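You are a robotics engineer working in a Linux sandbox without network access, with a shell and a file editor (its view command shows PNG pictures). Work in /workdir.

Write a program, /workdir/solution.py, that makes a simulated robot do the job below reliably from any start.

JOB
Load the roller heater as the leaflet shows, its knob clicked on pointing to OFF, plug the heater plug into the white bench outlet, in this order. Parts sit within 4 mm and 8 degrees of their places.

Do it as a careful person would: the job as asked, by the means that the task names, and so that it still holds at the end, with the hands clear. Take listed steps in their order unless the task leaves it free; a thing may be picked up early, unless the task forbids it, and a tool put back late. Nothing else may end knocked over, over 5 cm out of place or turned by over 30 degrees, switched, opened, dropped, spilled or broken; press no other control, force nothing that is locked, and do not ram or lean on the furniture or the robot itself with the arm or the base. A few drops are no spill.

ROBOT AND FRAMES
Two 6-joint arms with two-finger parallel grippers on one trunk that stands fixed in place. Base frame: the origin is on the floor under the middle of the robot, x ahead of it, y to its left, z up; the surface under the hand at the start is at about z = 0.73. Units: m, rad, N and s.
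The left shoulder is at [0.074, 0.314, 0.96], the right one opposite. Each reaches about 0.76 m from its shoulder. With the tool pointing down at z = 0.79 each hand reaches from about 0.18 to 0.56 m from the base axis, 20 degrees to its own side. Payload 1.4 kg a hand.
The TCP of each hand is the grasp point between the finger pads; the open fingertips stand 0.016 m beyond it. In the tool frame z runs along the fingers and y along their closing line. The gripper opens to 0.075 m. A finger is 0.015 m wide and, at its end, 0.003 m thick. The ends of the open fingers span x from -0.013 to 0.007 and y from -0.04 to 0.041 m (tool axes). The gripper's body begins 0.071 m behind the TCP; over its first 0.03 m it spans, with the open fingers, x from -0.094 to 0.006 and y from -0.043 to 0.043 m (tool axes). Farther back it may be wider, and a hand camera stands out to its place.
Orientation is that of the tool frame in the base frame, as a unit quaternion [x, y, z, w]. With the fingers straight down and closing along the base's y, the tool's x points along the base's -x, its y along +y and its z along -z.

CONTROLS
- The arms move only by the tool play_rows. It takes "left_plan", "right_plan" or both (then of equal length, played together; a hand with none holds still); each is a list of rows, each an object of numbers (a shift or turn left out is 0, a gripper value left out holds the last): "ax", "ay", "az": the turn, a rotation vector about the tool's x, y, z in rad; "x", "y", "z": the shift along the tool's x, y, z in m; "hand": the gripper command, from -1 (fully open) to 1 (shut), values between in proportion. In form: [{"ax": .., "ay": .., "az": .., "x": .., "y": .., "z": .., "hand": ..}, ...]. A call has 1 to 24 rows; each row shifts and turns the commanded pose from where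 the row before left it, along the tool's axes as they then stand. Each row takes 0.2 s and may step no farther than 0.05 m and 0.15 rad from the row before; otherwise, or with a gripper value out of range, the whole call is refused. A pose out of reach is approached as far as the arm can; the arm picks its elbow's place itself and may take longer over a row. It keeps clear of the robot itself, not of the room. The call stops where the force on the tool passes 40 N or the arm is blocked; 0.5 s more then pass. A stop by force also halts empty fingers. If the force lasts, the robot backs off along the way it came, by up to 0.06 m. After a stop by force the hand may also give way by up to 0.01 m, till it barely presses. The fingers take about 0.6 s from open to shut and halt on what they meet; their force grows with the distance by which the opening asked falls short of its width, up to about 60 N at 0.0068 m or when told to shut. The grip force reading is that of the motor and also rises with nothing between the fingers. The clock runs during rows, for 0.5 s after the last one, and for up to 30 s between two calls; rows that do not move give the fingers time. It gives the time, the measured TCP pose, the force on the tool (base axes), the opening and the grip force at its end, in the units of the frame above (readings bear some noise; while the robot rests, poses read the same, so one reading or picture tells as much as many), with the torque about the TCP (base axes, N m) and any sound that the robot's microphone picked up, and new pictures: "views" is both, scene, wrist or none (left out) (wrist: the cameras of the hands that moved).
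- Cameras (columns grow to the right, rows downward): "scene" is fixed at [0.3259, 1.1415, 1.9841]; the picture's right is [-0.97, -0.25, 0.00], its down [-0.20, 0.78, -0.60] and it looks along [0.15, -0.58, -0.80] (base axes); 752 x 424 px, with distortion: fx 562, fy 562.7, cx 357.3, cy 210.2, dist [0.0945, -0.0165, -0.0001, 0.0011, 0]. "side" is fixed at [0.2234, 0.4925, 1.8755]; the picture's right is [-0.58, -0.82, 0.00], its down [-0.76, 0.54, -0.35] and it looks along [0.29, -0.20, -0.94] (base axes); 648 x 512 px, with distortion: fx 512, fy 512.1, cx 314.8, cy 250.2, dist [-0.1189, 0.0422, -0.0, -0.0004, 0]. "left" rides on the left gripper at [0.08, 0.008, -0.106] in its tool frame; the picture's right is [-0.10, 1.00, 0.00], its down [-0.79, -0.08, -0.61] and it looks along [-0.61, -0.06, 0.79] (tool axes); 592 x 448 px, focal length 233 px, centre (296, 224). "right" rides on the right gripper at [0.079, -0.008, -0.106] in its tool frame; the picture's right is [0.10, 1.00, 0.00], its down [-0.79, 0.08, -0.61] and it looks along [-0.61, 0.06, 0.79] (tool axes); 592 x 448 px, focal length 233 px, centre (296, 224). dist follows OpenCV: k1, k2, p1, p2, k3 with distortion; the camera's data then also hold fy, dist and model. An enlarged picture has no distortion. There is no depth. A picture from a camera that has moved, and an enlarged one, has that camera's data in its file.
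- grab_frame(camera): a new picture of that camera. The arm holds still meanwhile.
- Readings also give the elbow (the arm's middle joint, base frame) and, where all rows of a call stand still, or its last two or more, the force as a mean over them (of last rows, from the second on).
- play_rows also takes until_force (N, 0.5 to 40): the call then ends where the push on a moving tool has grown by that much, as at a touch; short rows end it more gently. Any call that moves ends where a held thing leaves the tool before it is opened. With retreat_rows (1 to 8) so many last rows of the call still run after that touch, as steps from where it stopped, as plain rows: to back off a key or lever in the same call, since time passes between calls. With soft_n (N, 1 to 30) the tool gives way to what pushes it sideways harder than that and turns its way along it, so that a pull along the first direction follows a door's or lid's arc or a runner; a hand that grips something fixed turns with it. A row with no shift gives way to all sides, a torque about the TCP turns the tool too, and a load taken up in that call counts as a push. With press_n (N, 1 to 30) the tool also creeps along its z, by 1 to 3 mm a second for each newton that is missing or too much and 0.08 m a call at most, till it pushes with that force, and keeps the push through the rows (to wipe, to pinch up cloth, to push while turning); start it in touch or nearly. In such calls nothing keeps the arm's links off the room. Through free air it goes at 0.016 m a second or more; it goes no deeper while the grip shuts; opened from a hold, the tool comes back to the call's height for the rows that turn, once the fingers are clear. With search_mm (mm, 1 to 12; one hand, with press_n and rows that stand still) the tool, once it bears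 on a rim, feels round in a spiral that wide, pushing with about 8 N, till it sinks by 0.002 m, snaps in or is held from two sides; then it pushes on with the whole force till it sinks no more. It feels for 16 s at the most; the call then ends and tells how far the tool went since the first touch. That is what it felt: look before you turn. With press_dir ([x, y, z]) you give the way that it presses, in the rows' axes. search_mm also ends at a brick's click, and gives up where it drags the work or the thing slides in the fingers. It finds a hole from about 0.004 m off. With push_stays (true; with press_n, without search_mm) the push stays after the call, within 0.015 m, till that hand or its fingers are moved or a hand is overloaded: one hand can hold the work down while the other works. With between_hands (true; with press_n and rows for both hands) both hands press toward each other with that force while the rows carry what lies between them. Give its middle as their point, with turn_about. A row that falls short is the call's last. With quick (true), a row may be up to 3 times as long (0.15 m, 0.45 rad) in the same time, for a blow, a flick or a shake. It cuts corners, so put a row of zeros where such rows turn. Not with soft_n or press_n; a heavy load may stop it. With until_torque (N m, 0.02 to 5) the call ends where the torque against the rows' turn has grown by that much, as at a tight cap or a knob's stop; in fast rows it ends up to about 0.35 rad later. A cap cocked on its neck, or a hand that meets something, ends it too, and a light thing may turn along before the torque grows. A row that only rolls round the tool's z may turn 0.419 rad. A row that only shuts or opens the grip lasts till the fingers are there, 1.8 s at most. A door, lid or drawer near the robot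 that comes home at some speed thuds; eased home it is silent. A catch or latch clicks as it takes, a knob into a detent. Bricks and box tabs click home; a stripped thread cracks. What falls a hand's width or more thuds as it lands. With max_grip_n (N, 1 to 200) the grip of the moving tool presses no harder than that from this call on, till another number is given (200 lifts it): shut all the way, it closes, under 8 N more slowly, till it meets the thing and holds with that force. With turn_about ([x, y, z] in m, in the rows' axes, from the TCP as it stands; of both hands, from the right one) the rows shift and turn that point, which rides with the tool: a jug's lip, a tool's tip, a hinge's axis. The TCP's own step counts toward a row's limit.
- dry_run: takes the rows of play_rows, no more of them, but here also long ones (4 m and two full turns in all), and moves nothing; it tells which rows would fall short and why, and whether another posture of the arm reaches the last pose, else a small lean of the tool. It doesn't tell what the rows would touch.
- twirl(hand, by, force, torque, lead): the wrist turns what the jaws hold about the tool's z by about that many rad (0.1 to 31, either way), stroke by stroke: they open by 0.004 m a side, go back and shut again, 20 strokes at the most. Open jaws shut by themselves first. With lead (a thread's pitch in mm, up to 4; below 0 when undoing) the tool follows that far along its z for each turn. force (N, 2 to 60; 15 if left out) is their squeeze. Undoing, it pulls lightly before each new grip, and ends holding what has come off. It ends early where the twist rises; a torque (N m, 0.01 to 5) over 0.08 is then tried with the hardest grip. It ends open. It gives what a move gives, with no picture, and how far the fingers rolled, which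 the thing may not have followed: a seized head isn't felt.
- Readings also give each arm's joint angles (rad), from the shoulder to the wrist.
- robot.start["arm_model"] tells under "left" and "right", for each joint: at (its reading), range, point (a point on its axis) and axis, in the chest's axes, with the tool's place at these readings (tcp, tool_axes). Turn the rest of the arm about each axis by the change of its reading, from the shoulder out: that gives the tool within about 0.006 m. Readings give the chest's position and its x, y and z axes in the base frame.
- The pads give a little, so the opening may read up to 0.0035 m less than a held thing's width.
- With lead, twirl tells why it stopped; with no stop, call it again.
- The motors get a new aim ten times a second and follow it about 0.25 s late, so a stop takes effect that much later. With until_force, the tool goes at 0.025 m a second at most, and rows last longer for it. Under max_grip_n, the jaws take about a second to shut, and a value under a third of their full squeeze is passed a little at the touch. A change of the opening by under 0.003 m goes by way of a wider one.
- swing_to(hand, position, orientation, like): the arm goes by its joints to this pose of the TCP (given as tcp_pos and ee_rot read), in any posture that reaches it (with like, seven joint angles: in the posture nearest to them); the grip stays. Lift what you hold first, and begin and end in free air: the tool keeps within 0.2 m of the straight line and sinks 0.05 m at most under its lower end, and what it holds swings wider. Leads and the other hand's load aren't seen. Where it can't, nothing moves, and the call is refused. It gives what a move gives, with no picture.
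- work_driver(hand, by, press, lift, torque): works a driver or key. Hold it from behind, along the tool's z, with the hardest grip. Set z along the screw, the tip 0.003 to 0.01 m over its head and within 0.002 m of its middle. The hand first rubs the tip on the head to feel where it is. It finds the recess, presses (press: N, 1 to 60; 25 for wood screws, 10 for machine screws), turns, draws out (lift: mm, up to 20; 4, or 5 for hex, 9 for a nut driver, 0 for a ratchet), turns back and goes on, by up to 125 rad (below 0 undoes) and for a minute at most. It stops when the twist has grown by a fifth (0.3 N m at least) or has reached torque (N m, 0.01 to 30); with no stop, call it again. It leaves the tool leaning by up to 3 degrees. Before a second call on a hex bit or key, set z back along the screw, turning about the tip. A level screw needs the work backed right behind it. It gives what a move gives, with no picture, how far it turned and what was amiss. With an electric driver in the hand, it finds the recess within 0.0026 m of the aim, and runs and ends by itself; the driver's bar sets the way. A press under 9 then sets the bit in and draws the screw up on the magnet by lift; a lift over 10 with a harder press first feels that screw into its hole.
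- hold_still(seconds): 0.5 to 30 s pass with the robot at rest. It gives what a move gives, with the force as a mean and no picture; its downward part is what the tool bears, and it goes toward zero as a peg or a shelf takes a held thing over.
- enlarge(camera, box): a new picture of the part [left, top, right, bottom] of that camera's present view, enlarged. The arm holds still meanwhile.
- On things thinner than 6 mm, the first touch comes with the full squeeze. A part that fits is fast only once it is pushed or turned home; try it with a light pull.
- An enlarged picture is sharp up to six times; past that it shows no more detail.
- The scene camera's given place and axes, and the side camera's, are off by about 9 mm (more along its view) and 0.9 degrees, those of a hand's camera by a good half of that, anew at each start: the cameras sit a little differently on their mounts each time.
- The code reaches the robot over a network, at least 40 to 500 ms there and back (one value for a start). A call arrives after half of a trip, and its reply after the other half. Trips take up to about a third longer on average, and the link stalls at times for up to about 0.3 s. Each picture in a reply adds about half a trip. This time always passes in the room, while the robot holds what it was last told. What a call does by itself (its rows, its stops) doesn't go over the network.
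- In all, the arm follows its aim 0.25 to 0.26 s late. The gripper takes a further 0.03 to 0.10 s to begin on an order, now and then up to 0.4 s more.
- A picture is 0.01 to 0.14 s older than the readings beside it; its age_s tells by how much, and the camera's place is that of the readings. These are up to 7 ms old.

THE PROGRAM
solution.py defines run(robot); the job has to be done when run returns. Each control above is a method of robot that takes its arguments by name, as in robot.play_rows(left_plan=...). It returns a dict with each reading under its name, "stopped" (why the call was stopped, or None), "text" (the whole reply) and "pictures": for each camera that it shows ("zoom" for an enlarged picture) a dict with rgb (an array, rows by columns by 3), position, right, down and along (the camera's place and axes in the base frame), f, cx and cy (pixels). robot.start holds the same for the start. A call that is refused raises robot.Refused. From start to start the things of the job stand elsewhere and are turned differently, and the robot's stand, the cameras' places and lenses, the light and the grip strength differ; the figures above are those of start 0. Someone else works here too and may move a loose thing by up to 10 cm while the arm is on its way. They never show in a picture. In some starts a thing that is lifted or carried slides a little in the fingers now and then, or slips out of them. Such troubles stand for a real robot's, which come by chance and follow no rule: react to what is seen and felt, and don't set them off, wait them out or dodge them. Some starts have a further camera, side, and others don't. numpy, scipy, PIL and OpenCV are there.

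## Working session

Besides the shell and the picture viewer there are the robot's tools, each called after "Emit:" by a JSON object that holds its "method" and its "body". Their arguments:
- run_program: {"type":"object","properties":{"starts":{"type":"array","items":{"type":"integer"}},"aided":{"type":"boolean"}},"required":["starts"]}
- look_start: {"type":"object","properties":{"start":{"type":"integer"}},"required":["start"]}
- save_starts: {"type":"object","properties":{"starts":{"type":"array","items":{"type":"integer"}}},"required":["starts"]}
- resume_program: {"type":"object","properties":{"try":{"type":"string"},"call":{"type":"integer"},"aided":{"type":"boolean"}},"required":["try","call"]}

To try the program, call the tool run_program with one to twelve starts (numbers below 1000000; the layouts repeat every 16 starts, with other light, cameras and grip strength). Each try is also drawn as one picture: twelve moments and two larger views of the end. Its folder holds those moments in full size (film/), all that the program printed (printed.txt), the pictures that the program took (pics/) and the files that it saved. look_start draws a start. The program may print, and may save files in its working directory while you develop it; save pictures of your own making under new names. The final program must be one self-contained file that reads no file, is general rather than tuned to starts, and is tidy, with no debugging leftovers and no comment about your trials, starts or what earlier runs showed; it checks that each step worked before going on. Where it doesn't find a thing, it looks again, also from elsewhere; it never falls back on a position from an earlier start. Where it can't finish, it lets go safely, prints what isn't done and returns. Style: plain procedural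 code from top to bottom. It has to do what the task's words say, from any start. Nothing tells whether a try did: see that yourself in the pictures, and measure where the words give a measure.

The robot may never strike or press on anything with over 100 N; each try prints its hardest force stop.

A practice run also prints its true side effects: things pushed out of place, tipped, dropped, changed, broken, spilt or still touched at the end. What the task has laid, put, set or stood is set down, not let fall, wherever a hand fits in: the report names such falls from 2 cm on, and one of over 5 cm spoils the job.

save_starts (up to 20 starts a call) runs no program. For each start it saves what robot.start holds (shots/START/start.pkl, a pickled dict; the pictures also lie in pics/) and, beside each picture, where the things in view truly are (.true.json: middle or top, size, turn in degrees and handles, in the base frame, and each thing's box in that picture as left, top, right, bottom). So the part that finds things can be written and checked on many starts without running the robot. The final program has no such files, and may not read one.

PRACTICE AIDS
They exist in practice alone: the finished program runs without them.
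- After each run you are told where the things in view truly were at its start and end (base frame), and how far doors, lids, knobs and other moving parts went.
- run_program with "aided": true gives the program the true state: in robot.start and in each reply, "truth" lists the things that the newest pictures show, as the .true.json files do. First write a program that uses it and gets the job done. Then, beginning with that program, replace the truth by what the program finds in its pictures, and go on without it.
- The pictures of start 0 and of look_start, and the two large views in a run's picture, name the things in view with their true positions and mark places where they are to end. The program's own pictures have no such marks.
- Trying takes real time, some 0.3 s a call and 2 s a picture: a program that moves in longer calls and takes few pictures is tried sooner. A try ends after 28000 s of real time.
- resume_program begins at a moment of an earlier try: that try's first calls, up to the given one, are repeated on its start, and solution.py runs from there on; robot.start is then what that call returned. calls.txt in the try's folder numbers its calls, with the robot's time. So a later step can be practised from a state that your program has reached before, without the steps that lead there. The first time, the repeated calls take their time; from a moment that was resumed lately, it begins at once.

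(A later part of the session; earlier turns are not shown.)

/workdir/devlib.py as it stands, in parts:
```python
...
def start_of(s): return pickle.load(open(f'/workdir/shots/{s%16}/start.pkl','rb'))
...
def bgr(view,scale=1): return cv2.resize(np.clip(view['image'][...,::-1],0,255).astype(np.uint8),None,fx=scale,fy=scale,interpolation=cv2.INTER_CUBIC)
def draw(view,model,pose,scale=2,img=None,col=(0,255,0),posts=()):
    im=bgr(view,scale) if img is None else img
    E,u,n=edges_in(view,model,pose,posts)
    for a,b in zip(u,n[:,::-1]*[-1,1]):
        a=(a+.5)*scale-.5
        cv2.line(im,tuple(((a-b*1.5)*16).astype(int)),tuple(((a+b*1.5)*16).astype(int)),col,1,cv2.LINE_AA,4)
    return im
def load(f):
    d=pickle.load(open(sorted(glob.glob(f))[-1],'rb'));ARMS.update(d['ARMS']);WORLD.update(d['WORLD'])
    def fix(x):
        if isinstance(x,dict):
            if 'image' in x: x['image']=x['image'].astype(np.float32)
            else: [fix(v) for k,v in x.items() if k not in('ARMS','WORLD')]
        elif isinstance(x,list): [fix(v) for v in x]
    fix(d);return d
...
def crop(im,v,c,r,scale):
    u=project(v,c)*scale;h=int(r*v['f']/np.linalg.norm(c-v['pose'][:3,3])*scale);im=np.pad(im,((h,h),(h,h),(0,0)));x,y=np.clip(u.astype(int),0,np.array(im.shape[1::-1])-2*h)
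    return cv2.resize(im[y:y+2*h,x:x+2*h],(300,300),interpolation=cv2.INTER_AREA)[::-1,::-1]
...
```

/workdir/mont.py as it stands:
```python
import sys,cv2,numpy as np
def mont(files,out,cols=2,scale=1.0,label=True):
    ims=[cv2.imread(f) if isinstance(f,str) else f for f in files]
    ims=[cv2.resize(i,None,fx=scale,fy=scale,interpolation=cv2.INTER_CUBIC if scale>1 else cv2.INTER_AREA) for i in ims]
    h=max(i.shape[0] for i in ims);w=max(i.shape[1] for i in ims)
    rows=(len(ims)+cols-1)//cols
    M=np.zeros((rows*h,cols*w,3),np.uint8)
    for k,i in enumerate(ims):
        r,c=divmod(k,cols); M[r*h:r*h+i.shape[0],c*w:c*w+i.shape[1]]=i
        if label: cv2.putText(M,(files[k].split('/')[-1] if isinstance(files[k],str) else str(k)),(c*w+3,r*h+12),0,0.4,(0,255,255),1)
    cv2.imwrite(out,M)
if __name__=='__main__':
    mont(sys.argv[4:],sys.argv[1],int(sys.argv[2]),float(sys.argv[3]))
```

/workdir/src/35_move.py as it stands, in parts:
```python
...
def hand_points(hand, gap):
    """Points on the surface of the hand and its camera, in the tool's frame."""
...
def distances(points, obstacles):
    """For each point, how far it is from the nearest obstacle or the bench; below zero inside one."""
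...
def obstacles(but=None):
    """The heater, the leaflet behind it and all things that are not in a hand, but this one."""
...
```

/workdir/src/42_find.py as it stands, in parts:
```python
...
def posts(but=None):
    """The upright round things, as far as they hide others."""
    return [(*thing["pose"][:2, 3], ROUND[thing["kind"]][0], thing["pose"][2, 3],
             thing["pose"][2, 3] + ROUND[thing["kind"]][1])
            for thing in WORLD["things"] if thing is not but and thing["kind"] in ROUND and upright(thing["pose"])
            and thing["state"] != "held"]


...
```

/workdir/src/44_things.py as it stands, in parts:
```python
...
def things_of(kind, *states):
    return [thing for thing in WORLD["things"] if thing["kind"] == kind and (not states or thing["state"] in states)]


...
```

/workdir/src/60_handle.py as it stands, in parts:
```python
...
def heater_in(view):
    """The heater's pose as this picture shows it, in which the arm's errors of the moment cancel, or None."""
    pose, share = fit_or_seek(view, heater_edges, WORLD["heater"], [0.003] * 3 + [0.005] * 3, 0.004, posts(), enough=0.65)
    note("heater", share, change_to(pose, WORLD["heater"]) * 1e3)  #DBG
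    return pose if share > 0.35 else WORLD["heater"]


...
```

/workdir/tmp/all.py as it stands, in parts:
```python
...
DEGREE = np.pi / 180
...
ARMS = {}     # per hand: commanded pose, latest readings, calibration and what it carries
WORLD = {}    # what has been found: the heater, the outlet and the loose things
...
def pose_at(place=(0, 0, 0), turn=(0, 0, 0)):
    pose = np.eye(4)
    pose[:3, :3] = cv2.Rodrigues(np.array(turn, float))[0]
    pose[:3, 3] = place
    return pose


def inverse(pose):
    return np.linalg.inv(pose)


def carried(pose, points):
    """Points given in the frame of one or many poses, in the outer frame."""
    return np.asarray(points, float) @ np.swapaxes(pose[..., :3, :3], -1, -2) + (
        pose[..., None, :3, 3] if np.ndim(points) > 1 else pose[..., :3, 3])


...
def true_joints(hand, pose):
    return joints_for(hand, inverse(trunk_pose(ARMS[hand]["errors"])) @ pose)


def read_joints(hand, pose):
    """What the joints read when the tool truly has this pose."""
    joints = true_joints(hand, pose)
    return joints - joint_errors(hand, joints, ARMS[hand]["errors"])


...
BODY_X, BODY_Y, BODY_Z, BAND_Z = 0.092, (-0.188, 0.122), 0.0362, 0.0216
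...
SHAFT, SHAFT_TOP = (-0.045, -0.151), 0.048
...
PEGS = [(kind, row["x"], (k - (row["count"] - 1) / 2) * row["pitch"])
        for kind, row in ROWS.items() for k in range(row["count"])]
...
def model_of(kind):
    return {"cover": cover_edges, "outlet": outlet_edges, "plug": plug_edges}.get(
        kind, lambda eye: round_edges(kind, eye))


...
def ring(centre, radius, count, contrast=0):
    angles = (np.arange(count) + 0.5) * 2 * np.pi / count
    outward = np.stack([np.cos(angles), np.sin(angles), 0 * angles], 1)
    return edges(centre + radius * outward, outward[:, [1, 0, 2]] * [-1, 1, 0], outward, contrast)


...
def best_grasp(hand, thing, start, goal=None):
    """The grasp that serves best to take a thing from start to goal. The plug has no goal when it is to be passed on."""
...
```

```bash
cd /workdir; cat > t23.py <<'E'
from devlib import *
ims=[]
for s in (9,5):
    for f in sorted(glob.glob(f'runs/019_start{s}/d*outlet.pkl'))[1:]:
        d=load(f);v=d['view'];im=draw(v,outlet_edges,d['pose'],1);im=draw(v,plug_body_edges,d['pose'],1,im,(0,0,255))
        ims.append(im[::-1,::-1].copy())
mont(ims,'tmp/a.png',3,.8)
E
python t23.py; echo == 13; awk '/load_part knob/{f=1} f' runs/019_start13/log.txt | cut -c1-260 | head -50; echo == 14; grep -v "settle\|renew\|sight\|crept" runs/019_start14/log.txt | cut -c1-260 | head -16;  tail -8 runs/019_start14/log.txt | cut -c1-200
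```

```text
== 13
 719.0 #338 c72 load_part knob -0.6287
 719.0 #338 c72 approach left knob [382.66 756.43 730.4 ] -0.6287 24.992
 726.1 #341 c72 hover 0.9559 [-1.79 -2.09 -0.66]
 731.6 #343 c73 settle left 0 [-3.18  1.97 -3.94 -8.25  6.49 -0.39]
 733.6 #344 c73 settle left 1 [-1.63 -0.29 -3.18 -3.14  2.4  -2.42]
 735.6 #345 c73 settle left 2 [ 1.4   0.56  0.89  0.73 -3.08  2.74]
 737.5 #346 c73 grip 29.2 30.0 [ 0.21 -0.13 -2.18 -1.02 -5.5  -5.67]
 737.5 #346 c73 tool_for -0.4105
 748.0 #350 c73 load 0.8636 [  0.01  -0.11  -0.97  -2.74 -14.32  -1.32] 29.2
 748.0 #350 c73 heater 0.8364 [ 0.61  0.27 -0.   -0.33 -0.07  1.05]
 750.4 #351 c73 settle left 0 [ 0.05  1.94 -1.23 -1.93 11.76  5.64]
 752.3 #352 c73 settle left 1 [-0.28  0.6  -0.66 -0.82  1.56  1.63]
 770.7 #353 c73   text: the left tool went since the first touch: [0.0003, 0.0006, 0.0002]
 770.7 #353 c73 resync left None False [0.7 0.8 9.8]
 770.7 #353 c73 felt [   1.11   -0.61    8.8   -32.17 -119.6    -2.88] [0.7 0.8 9.8]
 771.9 #354 c73   text: stopped in row 1 (left hand): the force on the tool changed by as much as was asked; the commanded pose now lies on the row's line, as far along as the tool got
 771.9 #354 c73 resync left stopped in row 1 (left hand): the force on the tool changed by as much as was asked; the commanded pose now lies on the row's line, as far along as the tool got True [0.  0.  0.5]
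 771.9 #354 c73 pushed 1 [  4.04  -0.64   3.98  -1.94 -20.5   -1.74] [0.  0.  0.5]
 774.1 #355 c73 tool_for -inf
 774.1 #355 c74 tool_for -inf
 774.1 #355 c74 tool_for -inf
 774.1 #355 c74 tool_for -inf
 774.1 #355 c74 tool_for -inf
 774.1 #355 c74 tool_for -inf
 774.1 #355 c74 tool_for -inf
 774.1 #355 c74 tool_for -inf
 774.1 #355 c74 tool_for -inf
 774.1 #355 c74 tool_for -inf
 774.1 #355 c74 tool_for -inf
 774.1 #355 c74 tool_for -inf
 774.1 #355 c74 tool_for -inf
 774.1 #355 c74 tool_for -inf
 774.1 #355 c74 tool_for -inf
 774.1 #355 c74 tool_for -inf
 774.1 #355 c74 tool_for -inf
 774.1 #355 c74 tool_for -inf
 774.1 #355 c74 tool_for -inf
 774.1 #355 c74 tool_for -inf
 774.1 #355 c74 tool_for -inf
 774.1 #355 c74 tool_for -inf
 774.1 #355 c74 tool_for -inf
 774.1 #355 c74 tool_for -inf
 774.1 #355 c74 tool_for -inf
 774.1 #355 c74 tool_for -inf
 774.1 #355 c74 tool_for -inf
 774.1 #355 c74 tool_for -inf
 774.1 #355 c74 tool_for -inf
 774.1 #355 c74 tool_for -inf
 774.1 #355 c74 tool_for -inf
 774.1 #355 c74 tool_for -inf
== 14
 160.2 #85 c28 search ['cover'] left (0.38, 0.08) 25
 186.6 #89 c29 search ['cover'] left (0.79, 0.08) 25
 192.5 #92 c29 search ['cover'] left (0.8, 0.33) 25
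 197.5 #95 c30 search ['cover'] left (0.34, 0.33) 25
 204.0 #98 c31 search ['cover'] left (0.46, 0.45) 25
 208.8 #101 c32 behind medium [0.78 0.13 0.73] -inf
 208.8 #101 c32 relay -inf None None
 208.8 #101 c33 behind small [ 0.6  -0.3   0.73] -0.0322
 208.8 #101 c33 load_part large -0.9084
 208.8 #101 c34 approach left large [443.25 249.97 729.92] -0.9084 37.9613
 217.9 #104 c35 hover 1.0 [0.23 0.15 0.22]
 224.4 #107 c35 grip 37.0 37.4 [ 0.79  1.34  1.02  4.22 -1.19  4.15]
 224.4 #107 c35 tool_for -0.7358
 230.1 #110 c35 load 0.9565 [ -0.61  -0.15   0.2    2.55 -14.01  -1.94] 37.0
 230.1 #110 c36 heater 0.781 [-0.38  0.41  0.34  3.98  3.74 -1.99]
 235.6 #113 c36 lower 0.0335 [-0.28 -0.22 35.16 -0.81 -0.66 -2.77] [-0.2  0.3  0.1]
 506.5 #250 c59 load_part medium -inf
 506.5 #250 c59 relay -inf None None
 506.5 #250 c59 approach left medium [776.05 117.47 744.3 ] -inf 180.0
 506.5 #250 c59 load_part medium -inf
 506.5 #250 c59 relay -inf None None
 506.5 #250 c59 approach left medium [776.05 117.47 744.3 ] -inf 180.0
 514.0 #251 c59 ['chest axes', 'chest position', "left joints allow a turn about the tool's z of", 'left_ee_rot', 'left_elbow', 'left_finger_gap', 'left_grasp_force', 'left_joint angles', 'left_moment
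 514.0 #251 c59 end
```

View /workdir/tmp/a.png

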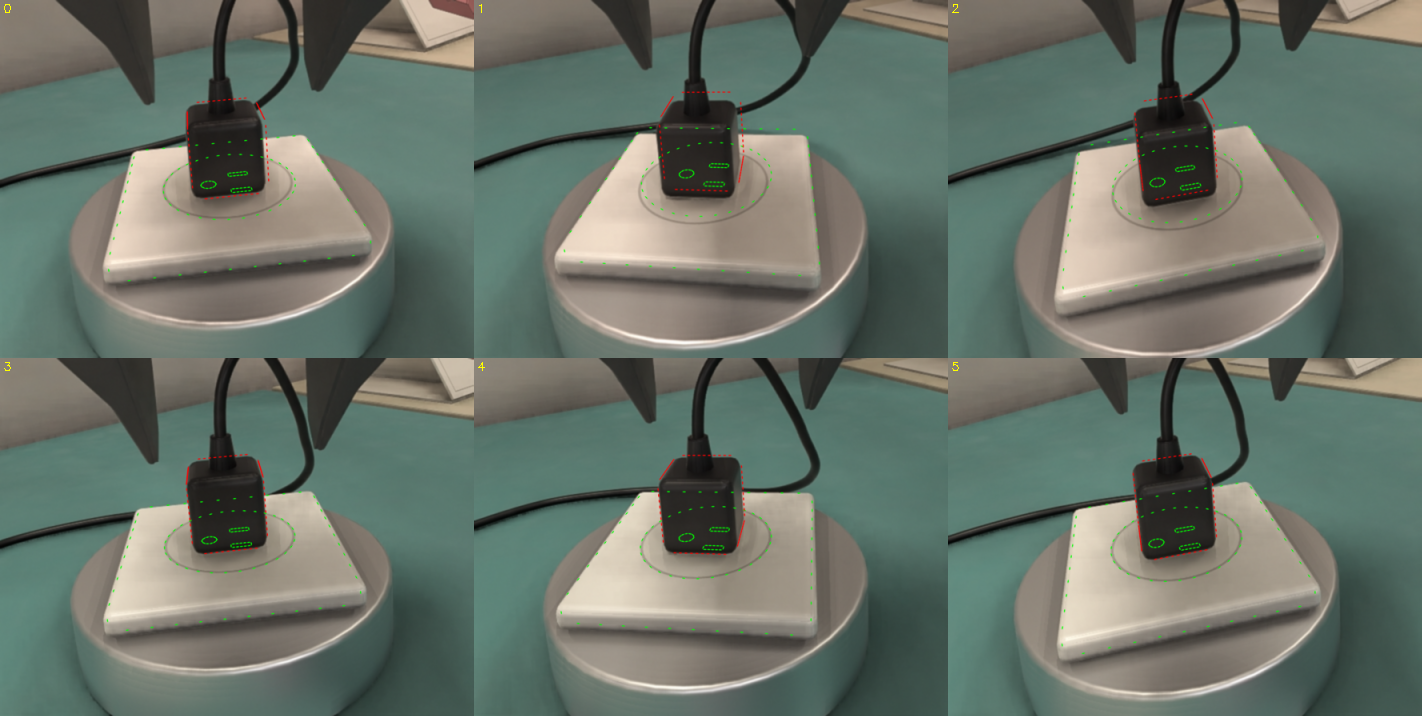

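```bash
cd /workdir; cat > t24.py <<'E'
from devlib import *
ims=[]
for r in ('019_start13','019_start9','019_start5','018_start8'):
    for f in sorted(glob.glob(f'runs/{r}/d*load.pkl')):
        d=load(f)
        if d['kind']!='knob': continue
        v=d['view'];H=heater_in(v);im=draw(v,model_of('knob'),d['pose'],2);im=draw(v,heater_edges,H,2,im,(0,0,255),posts())
        im=draw(v,lambda e:np.vstack([ring([*SHAFT,SHAFT_TOP],.003,12),ring([*SHAFT,BODY_Z],.003,12)]),H,2,im,(255,0,0))
        c=carried(H,(*SHAFT,SHAFT_TOP+.012))
        ims.append(cv2.resize(crop(im,v,c,.04,2),(400,400)));ims.append(cv2.resize(crop(bgr(v,2),v,c,.04,2),(400,400)))
        print(r,f[-14:],Rotation.from_matrix((inverse(H)@d['pose'])[:3,:3]).as_euler('zyx',True),np.arccos(-v['tool'][2,2])/DEGREE)
mont(ims,'tmp/a.png',4)
E
python t24.py; for s in 9 5; do awk '/load_part knob/{f=1} /load_part pot/{f=0} f' runs/019_start$s/log.txt | cut -c1-200 | grep -v "resync\|renew"| tail -12; done
```

```text
heater 0.8364 [ 0.609  0.269 -0.004 -0.345 -0.054  1.036]
019_start13 d0350_load.pkl [ 0.035 -1.22   0.528] 25.47536042010238
heater 0.93 [ 0.41   1.034  0.042 -0.056  1.772  1.411]
019_start9 d0374_load.pkl [ 0.085 -1.346  0.724] 20.021861309171065
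heater 0.9318 [ 0.584  0.012  0.283 -0.926  1.251 -0.096]
019_start9 d0385_load.pkl [-0.153  0.468  0.014] 18.818281336101922
heater 0.9348 [ 0.55   0.685  0.294 -0.576  0.548  0.252]
019_start9 d0396_load.pkl [-0.151 -0.421  0.144] 19.010549041754988
heater 0.8919 [ 0.031 -1.378 -0.64  -1.422  0.745 -2.154]
019_start5 d0358_load.pkl [ 0.669 -0.355  0.548] 19.62953823563162
heater 0.8235 [ 0.904 -0.059  0.445  0.597 -1.125  1.492]
018_start8 d0093_load.pkl [ 0.555 -0.622  0.416] 19.815337341458356
 706.7 #391 c86 pushed 1 [ 0.67  0.59  2.59  8.96 -6.23 -3.45] [ 0.1  0.  -0.3]
 708.0 #392 c86 tool_for -1.036
 711.4 #396 c86 load 0.7949 [-0.09  0.01  0.02  0.25 -4.6  -1.99] 28.8
 711.4 #396 c86 heater 0.9348 [ 0.55  0.69  0.3  -0.53  0.54  0.29]
 712.6 #397 c86 settle left 0 [ 0.48  1.62 -3.    1.12  4.44  1.5 ]
 714.2 #398 c86 settle left 1 [-0.91  1.22 -1.    0.92  8.75  2.13]
 715.8 #399 c86 settle left 2 [ 0.85 -1.15 -0.14  0.74 -2.61  0.42]
 717.4 #400 c86 settle left 3 [-0.26 -0.48 -0.92  2.42 -1.69 -0.06]
 720.9 #401 c86   text: the left tool went since the first touch: [0.0, 0.0001, -0.0008] | heard: snap | stopped in row 4 (left hand): it sank and bears again, or is held from two sides; the commanded
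 720.9 #401 c86 felt [ 0.84  0.68 -0.73  3.53 -3.69 -1.92] [-0.9  1.8 -1.9]
 724.6 #405 c87 heater 0.9878 [ 0.48  0.03  0.42 -0.52  0.52 -1.05]
 724.6 #405 c87 sits 0.8971 [ 0.52  0.68 -1.02 -0.86 -2.57  3.68]
 638.1 #353 c87 settle left 1 [-1.23 -0.62 -2.34 -3.75  6.56  4.05]
 639.8 #354 c87 grip 28.7 30.0 [ 0.46  0.71  1.27  5.01 -4.3  -0.68]
 639.8 #354 c87 tool_for -0.321
 647.7 #358 c88 load 0.8182 [-0.64 -0.34 -0.88  0.16 -4.16 -3.32] 28.7
 647.7 #358 c88 heater 0.8919 [ 0.03 -1.38 -0.64 -1.43  0.73 -2.15]
 649.2 #359 c88 settle left 0 [-2.26 -2.03 -0.02 -5.78  6.51 -5.79]
 650.9 #360 c88 settle left 1 [-1.35 -0.33 -0.41 -3.49  3.99 -0.22]
 652.5 #361 c88 settle left 2 [0.61 0.05 1.18 0.   2.31 0.28]
 656.0 #362 c88   text: the left tool went since the first touch: [-0.0003, -0.0001, -0.0008] | heard: snap | stopped in row 4 (left hand): it sank and bears again, or is held from two sides; the comm
 656.0 #362 c88 felt [ 0.29 -0.6  -0.14 -1.78 -1.56 -0.54] [ 0.9 -0.7 -3.3]
 659.9 #366 c88 heater 1.0 [-0.08 -1.54 -0.11 -2.25  0.83 -0.9 ]
 659.9 #366 c88 sits 0.8676 [ 0.31 -0.76 -0.8  -0.59  2.55 -4.4 ]
```

View /workdir/tmp/a.png

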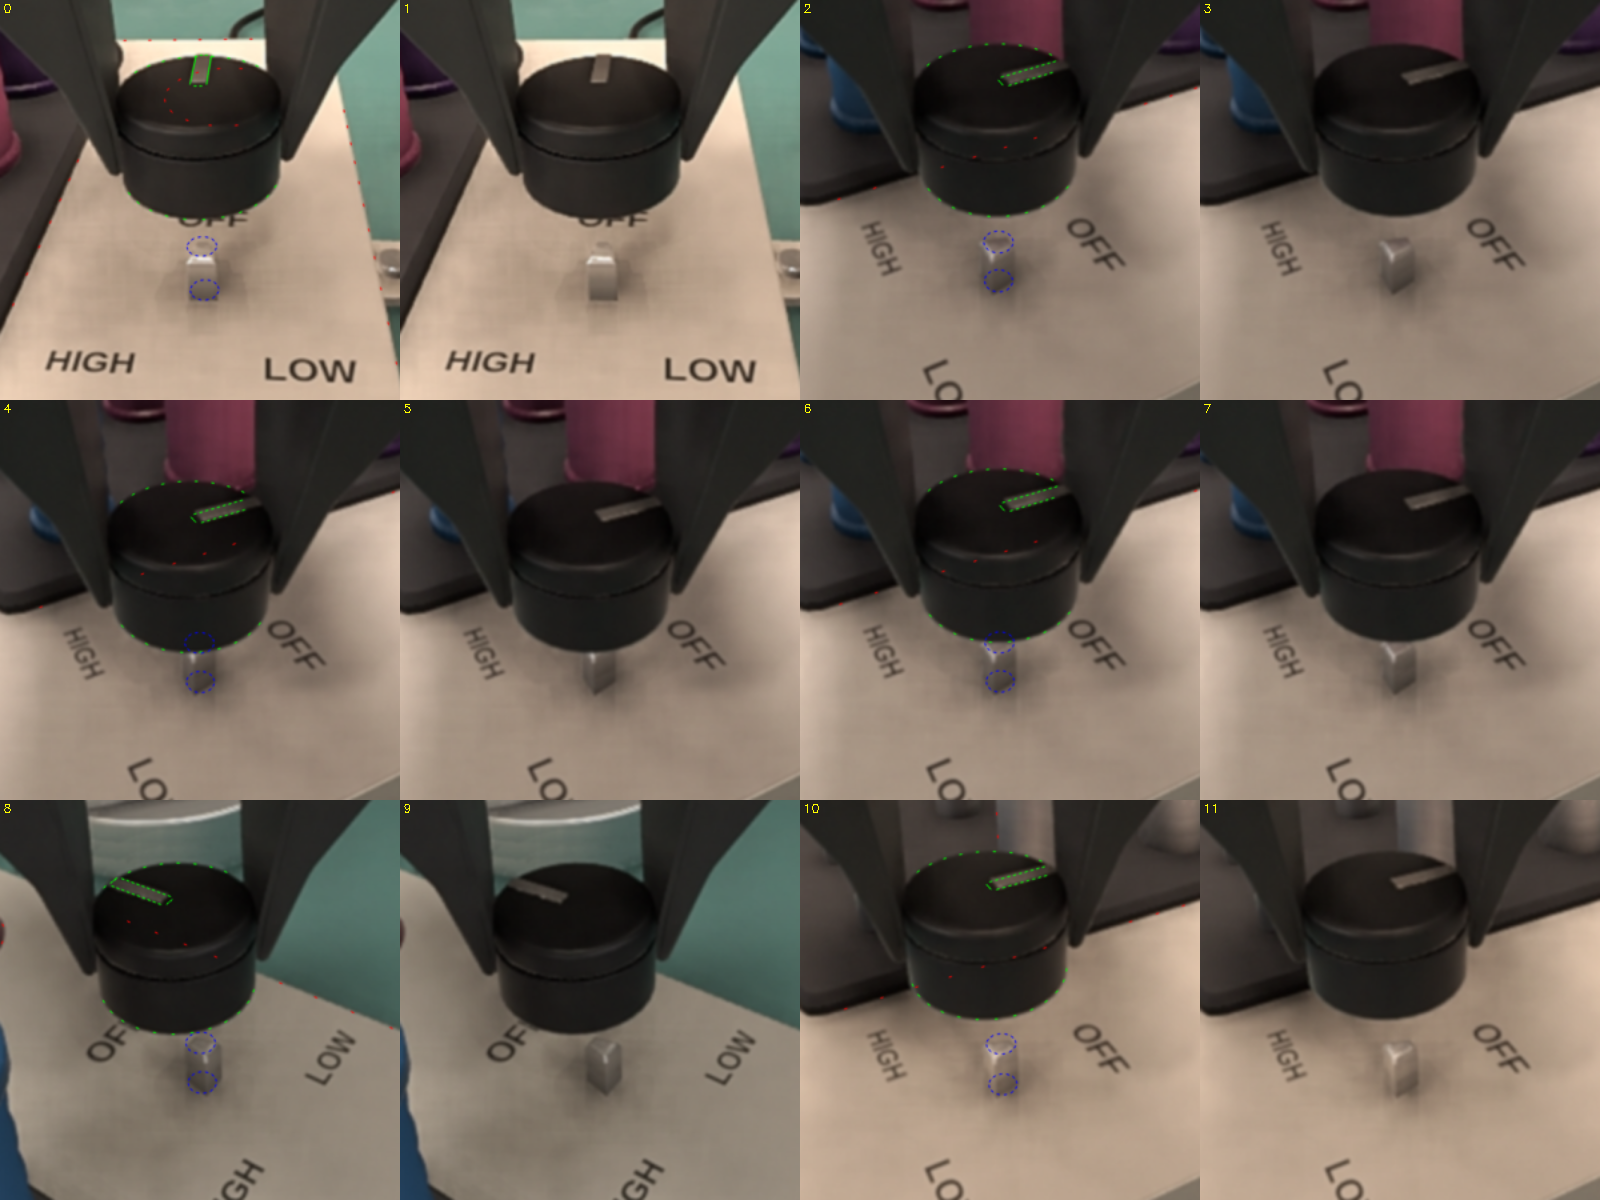

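```bash
cd /workdir; for r in runs/01[5-9]_start*; do grep -q "load_part knob" $r/log.txt 2>/dev/null || continue; echo == $r; awk '/load_part knob/{f=1} /load_part pot/{f=0} f' $r/log.txt | grep -v "stops so far" | awk '/ settle /{s=$0} /first touch/{print s; print} /felt|sits| grip | load /{print}' | cut -c1-130 | sed 's/the left tool went since the first touch//'; done
```

```text
== runs/016_start13
 735.9 #349 c71 grip 29.1 30.0 [-1.82 -0.76 -1.62  1.05  0.34  1.19]
 746.5 #353 c71 load 0.881 [ -0.48  -0.12  -1.55  -0.13 -18.68   3.06] 29.1
 754.5 #357 c72 settle left 3 [ 0.13 -0.43 -0.19  3.77  0.97 -1.35]
 758.3 #358 c72   text: : [0.001, -0.0011, -0.0107] | heard: snap | stopped in row 4 (left
 758.3 #358 c72 felt [ 0.01 -0.84  0.59 -2.04  2.59 -2.92] [ 1.9  0.  -5.7]
 762.9 #362 c72 sits 0.9706 [ 0.29 -0.04 -0.32 -1.83 -4.19  3.26]
== runs/016_start2
 715.9 #364 c73 grip 28.7 30.0 [-1.    0.23 -0.68 -0.37 -1.88  0.63]
 721.1 #367 c73 load 1.0 [-0.52 -0.21 -1.51 -5.94  5.37  1.55] 28.7
 743.0 #377 c74 grip 28.4 30.0 [ -0.4    0.84  -0.18   6.49 -14.86  -0.95]
 751.7 #381 c75 load 0.9091 [-0.54 -0.04 -1.55  4.16  1.54  1.99] 28.4
 755.4 #383 c75 settle left 1 [ 0.08  0.27 -0.29  0.78  7.06 -0.06]
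 759.3 #384 c75   text: : [-0.0007, 0.0002, -0.001] | stopped in row 4 (left hand): it san
 759.3 #384 c75 felt [-0.51 -0.03  0.05 -2.76 -7.56 -1.74] [ 1.8 -1.   0.7]
 763.5 #388 c75 sits 0.9412 [ 0.03  0.36 -0.72 -2.   -0.41  6.8 ]
== runs/018_start0
 211.5 #90 c39 grip 28.6 30.0 [-0.14 -0.8  -1.29 -2.89 -0.98 -1.87]
 221.8 #94 c40 load 0.8095 [-0.74 -0.2   0.47  0.36 -2.05 -1.81] 28.6
 226.0 #96 c40 settle left 1 [ 0.11  0.17 -0.7   2.01  1.31 -1.31]
 230.2 #97 c40   text: : [-0.0002, 0.0005, -0.0007] | heard: snap | stopped in row 4 (left
 230.2 #97 c40 felt [-0.07 -0.29 -0.35 -3.99 -4.6  -0.45] [ 0.8 -0.6 -3.2]
 244.4 #106 c40 sits 0.9118 [  0.25  -0.65  -0.99  -1.23   1.22 -19.42]
== runs/018_start14
 229.8 #108 c43 grip 29.3 30.0 [-0.03 -1.02 -0.92 -3.58 -1.67 -2.66]
 241.0 #112 c43 load 0.6667 [-0.91 -0.13 -2.19 -7.81  1.95  3.66] 29.2
 244.8 #114 c43 settle left 1 [-0.37 -0.02 -1.85  4.29  2.1  -2.19]
 249.0 #115 c43   text: : [0.0002, 0.0003, -0.0008] | heard: snap | stopped in row 4 (left
 249.0 #115 c43 felt [-0.45 -0.99  0.42 -6.34 23.9   1.36] [ 0.7 -1.2 -4.2]
 262.1 #124 c44 sits 0.875 [  0.13  -0.47  -0.56  -4.35   0.92 -14.77]
== runs/018_start4
 260.7 #136 c51 grip 28.8 30.0 [-0.67  1.16  0.1   1.   -3.92  5.63]
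 269.2 #140 c52 load 0.825 [ -0.41  -0.25  -1.35   0.51 -14.43   1.1 ] 28.8
 275.3 #144 c52 settle left 3 [ 0.2  -0.05  0.35 -1.28 -1.16 -2.8 ]
 279.4 #145 c52   text: : [0.0001, -0.0001, -0.0008] | heard: snap | stopped in row 4 (lef
 279.4 #145 c52 felt [ 1.05  1.34 -0.56 10.56  2.15  3.87] [-1.7  1.2 -2.5]
 293.2 #158 c53 sits 0.7206 [  0.8    0.96  -1.15   0.03  -2.47 -25.67]
== runs/018_start8
 188.5 #89 c52 grip 28.9 30.0 [-0.41  0.39  1.77 -1.95  0.25  4.07]
 198.3 #93 c53 load 0.7442 [ -0.31  -0.2   -1.28   3.72 -14.81 -10.24] 28.9
 199.9 #94 c53 settle left 0 [ 0.61  0.18 -2.83 -1.19  4.36 -1.73]
 203.6 #95 c53   text: : [-0.0006, 0.0003, -0.0006] | stopped in row 4 (left hand): it san
 203.6 #95 c53 felt [ 0.04 -0.04 -0.76  2.98 -3.02  0.58] [ 1.  -1.2  0.8]
 217.6 #105 c53 sits 0.6786 [ 0.29  0.6  -0.39  4.17 -6.97  7.35]
== runs/019_start13
 737.5 #346 c73 grip 29.2 30.0 [ 0.21 -0.13 -2.18 -1.02 -5.5  -5.67]
 748.0 #350 c73 load 0.8636 [  0.01  -0.11  -0.97  -2.74 -14.32  -1.32] 29.2
 752.3 #352 c73 settle left 1 [-0.28  0.6  -0.66 -0.82  1.56  1.63]
 770.7 #353 c73   text: : [0.0003, 0.0006, 0.0002]
 770.7 #353 c73 felt [   1.11   -0.61    8.8   -32.17 -119.6    -2.88] [0.7 0.8 9.8]
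== runs/019_start5
 639.8 #354 c87 grip 28.7 30.0 [ 0.46  0.71  1.27  5.01 -4.3  -0.68]
 647.7 #358 c88 load 0.8182 [-0.64 -0.34 -0.88  0.16 -4.16 -3.32] 28.7
 652.5 #361 c88 settle left 2 [0.61 0.05 1.18 0.   2.31 0.28]
 656.0 #362 c88   text: : [-0.0003, -0.0001, -0.0008] | heard: snap | stopped in row 4 (le
 656.0 #362 c88 felt [ 0.29 -0.6  -0.14 -1.78 -1.56 -0.54] [ 0.9 -0.7 -3.3]
 659.9 #366 c88 sits 0.8676 [ 0.31 -0.76 -0.8  -0.59  2.55 -4.4 ]
== runs/019_start9
 642.5 #370 c85 grip 28.8 30.0 [ 0.24  1.24 -0.8   1.43 -3.13 -1.22]
 652.2 #374 c86 load 0.7949 [ -0.75  -0.3   -1.6    2.96 -18.8   -4.54] 28.8
 658.4 #378 c86 settle left 3 [-1.74  0.33 -2.3   1.35  0.64  1.33]
 676.5 #379 c86   text: : [0.0001, -0.0004, 0.0002]
 676.5 #379 c86 felt [  1.02  -1.23   8.72  -8.44 -75.27   8.11] [-1.   0.2  7.6]
 682.1 #385 c86 load 0.7895 [ 0.02  0.01  0.05 -0.49  2.01 -0.19] 28.8
 687.8 #389 c86 settle left 3 [ 1.72 -0.3   2.46 -1.58 -3.39  1.6 ]
 705.9 #390 c86   text: : [0.0001, -0.0007, -0.0003]
 705.9 #390 c86 felt [ -0.58  -0.33   8.15   5.77 -75.11  -4.48] [ 2.  -1.2  9.2]
 711.4 #396 c86 load 0.7949 [-0.09  0.01  0.02  0.25 -4.6  -1.99] 28.8
 717.4 #400 c86 settle left 3 [-0.26 -0.48 -0.92  2.42 -1.69 -0.06]
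 720.9 #401 c86   text: : [0.0, 0.0001, -0.0008] | heard: snap | stopped in row 4 (left ha
 720.9 #401 c86 felt [ 0.84  0.68 -0.73  3.53 -3.69 -1.92] [-0.9  1.8 -1.9]
 724.6 #405 c87 sits 0.8971 [ 0.52  0.68 -1.02 -0.86 -2.57  3.68]
```

```bash
cd /workdir; awk '$1>420' runs/019_start14/log.txt | grep -v "renew\|crept" | cut -c1-200 | awk '!s[$4 $5 $6 $7 $8]++' | tail -32; python - <<'E'
from devlib import *
st=start_of(14)
for j in st['arm_model']['left']['joints'] if 'joints' in st['arm_model']['left'] else []: print(j)
print(st['arm_model']['left'].keys())
E
```

```text
 436.4 #217 c53 hover 0.9623 [-2.27 -0.51 -1.02]
 440.7 #219 c53 settle left 0 [-3.6  -1.65 -4.69  4.2   3.84 -3.57]
 442.5 #220 c53 settle left 1 [ 0.18 -0.12 -2.55  3.96  2.01 -0.83]
 444.5 #221 c53 grip 28.1 29.6 [-0.19 -0.76  1.35 -6.01 -4.91  1.88]
 444.5 #221 c53 tool_for -0.763
 454.4 #225 c53 load 0.8235 [ 0.81 -0.04 -1.97  0.81 32.65 -1.17] 28.1
 454.4 #225 c53 heater 0.7031 [-0.56 -0.    0.6  -0.36  0.92 -0.19]
 456.5 #226 c53 settle left 0 [ 1.46 -0.58 -2.08 -2.32 -0.65  3.49]
 458.3 #227 c53 settle left 1 [-1.27 -0.55 -1.87  2.82  3.33 -2.64]
 460.2 #228 c53 settle left 2 [ 0.31 -0.54 -0.3   1.87  3.48 -1.18]
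 461.8 #229 c53 lower 0.0335 [-0.61  0.69 32.46 -2.33  0.77  3.61] [-0.5  0.3  0.1]
 464.0 #230 c53 lower -0.001 [-0.22  0.34  0.53 -1.88 -4.16  0.71] [-0.6 -0.3  0.4]
 468.5 #234 c53 heater 0.7253 [-0.19  0.39  0.94  0.55  2.54 -0.89]
 468.5 #234 c53 sits 0.8065 [ -0.02   0.32   0.03   2.93 -16.31   0.45]
 468.5 #234 c54 load_part medium -7.0933
 468.5 #234 c54 relay -inf None None
 468.5 #234 c55 approach left medium [779.82 134.86 730.7 ] -7.0933 73.97
 479.3 #238 c55 hover 0.9194 [ 0.18  0.27 -0.91]
 483.4 #240 c55 resync left None True [-0.8  0.3  1.2]
 483.4 #240 c55 settle left 0 [ -8.91  -2.03 -29.97  11.12  64.77  -2.26]
 486.1 #241 c55 resync left None True [-2.2  0.3  6.6]
 486.1 #241 c55 settle left 1 [ -8.27   0.91 -27.86   0.5   90.77   6.68]
 489.2 #242 c55   text: stopped in row 9 (left hand): the arm was blocked (hand on something outside); the commanded pose is now the measured one
 489.2 #242 c55 resync left stopped in row 9 (left hand): the arm was blocked (hand on something outside); the commanded pose is now the measured one True [ 1.1 -0.7  0. ]
 490.8 #243 c56 load_part medium -7.2948
 490.8 #243 c57 approach left medium [780.   135.13 729.8 ] -7.2948 73.983
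 498.6 #247 c57 hover 0.0806 [-1.   -0.32 -0.05]
 498.6 #247 c57 search ['medium'] left [0.78 0.14] 0
 506.5 #250 c58 load_part medium -inf
 506.5 #250 c58 approach left medium [776.05 117.47 744.3 ] -inf 180.0
 514.0 #251 c59 ['chest axes', 'chest position', "left joints allow a turn about the tool's z of", 'left_ee_rot', 'left_elbow', 'left_finger_gap', 'left_grasp_force', 'left_joint angles', 'left_moment
 514.0 #251 c59 end
dict_keys(['at', 'range', 'point', 'axis', 'slides', 'tcp', 'tool_axes'])
```

View /workdir/runs/019_start14/film.png

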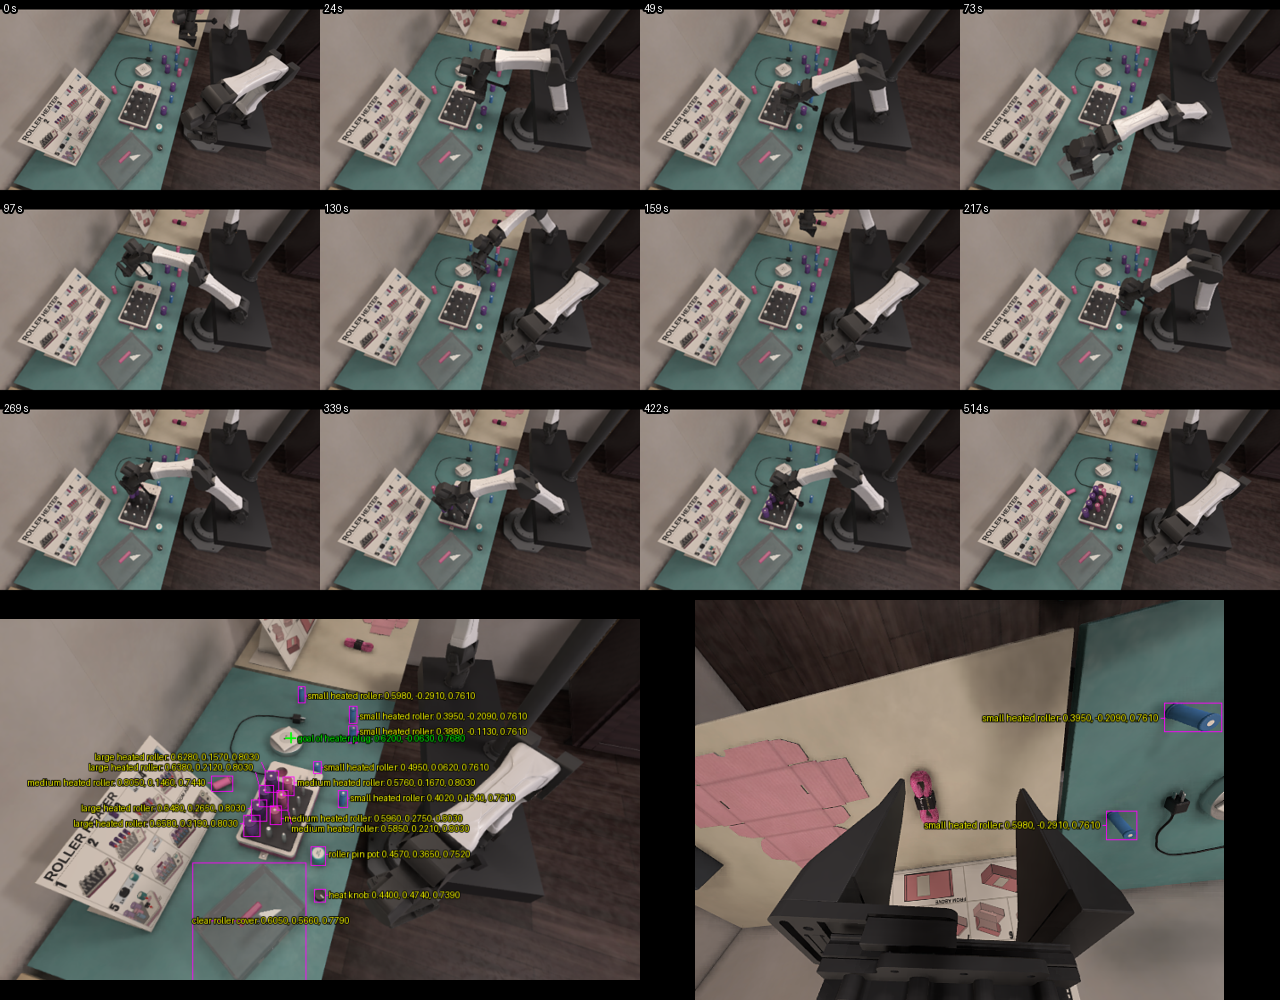

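```bash
cd /workdir; cat > t25.py <<'E'
from devlib import *
print(np.array(start_of(14)['arm_model']['left']['range']))
d=load('runs/019_start14/d0238_hover.pkl');v=d['view']
th=[t for t in things_of('medium','loose')][0];th['pose']=d['pose']
print(WORLD['heater'][:3,3],th['pose'][:3,3],ARMS['left']['errors'][:6]/DEGREE,ARMS['left']['errors'][18:]*1e3)
goal=WORLD['heater']@pose_at((PEGS[7][1],PEGS[7][2],.042))
g=best_grasp('left',th,th['pose'],goal);T=g['tool']
print(g['rating'],T,read_joints('left',T),true_joints('left',T),ARMS['left']['joints'])
P=carried(T,hand_points('left',g['gap']));a=distances(P,obstacles(but=th));k=np.argsort(a)[:6];print(np.c_[a[k],hand_points('left',g['gap'])[k],P[k]])
im=bgr(v,1)[::-1,::-1].copy()
d=load('runs/019_start14/d0247_hover.pkl');print(ARMS['left']['joints'])
mont([im,bgr(d['view'],1)[::-1,::-1].copy()],'tmp/a.png',2)
E
python t25.py
```

```text
[[-2.583  3.019]
 [-1.536  2.059]
 [ 0.     0.   ]
 [ 0.035  3.054]
 [-1.536  1.536]
 [ 0.035  3.107]
 [-2.059  2.059]]
[0.598 0.243 0.729] [0.78  0.135 0.73 ] [-1.067 -0.003  0.058 -1.047  1.577  0.826] [ -2.144  -2.964 -16.819]
-7.294826008548833 [[ 0.245  0.692  0.679  0.774]
 [ 0.565  0.468 -0.68   0.141]
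 [-0.788  0.551 -0.276  0.782]
 [ 0.     0.     0.     1.   ]] [-0.1    1.559  2.592 -0.182 -0.666  0.81 ] [-0.119  1.57   2.582 -0.19  -0.636  0.825] [0.096, 1.4, 0.0, 0.668, -0.143, 0.908, -0.808]
[[ 0.003 -0.023 -0.021 -0.16   0.645  0.227  0.833]
 [ 0.004  0.102 -0.    -0.117  0.719  0.278  0.734]
 [ 0.005 -0.014  0.    -0.16   0.662  0.242  0.837]
 [ 0.007  0.084 -0.002 -0.13   0.705  0.276  0.75 ]
 [ 0.009  0.088 -0.002 -0.099  0.727  0.258  0.739]
 [ 0.011  0.101  0.01  -0.117  0.727  0.282  0.741]]
[0.101, 1.419, 0.0, 0.641, -0.119, 0.906, -0.813]
```

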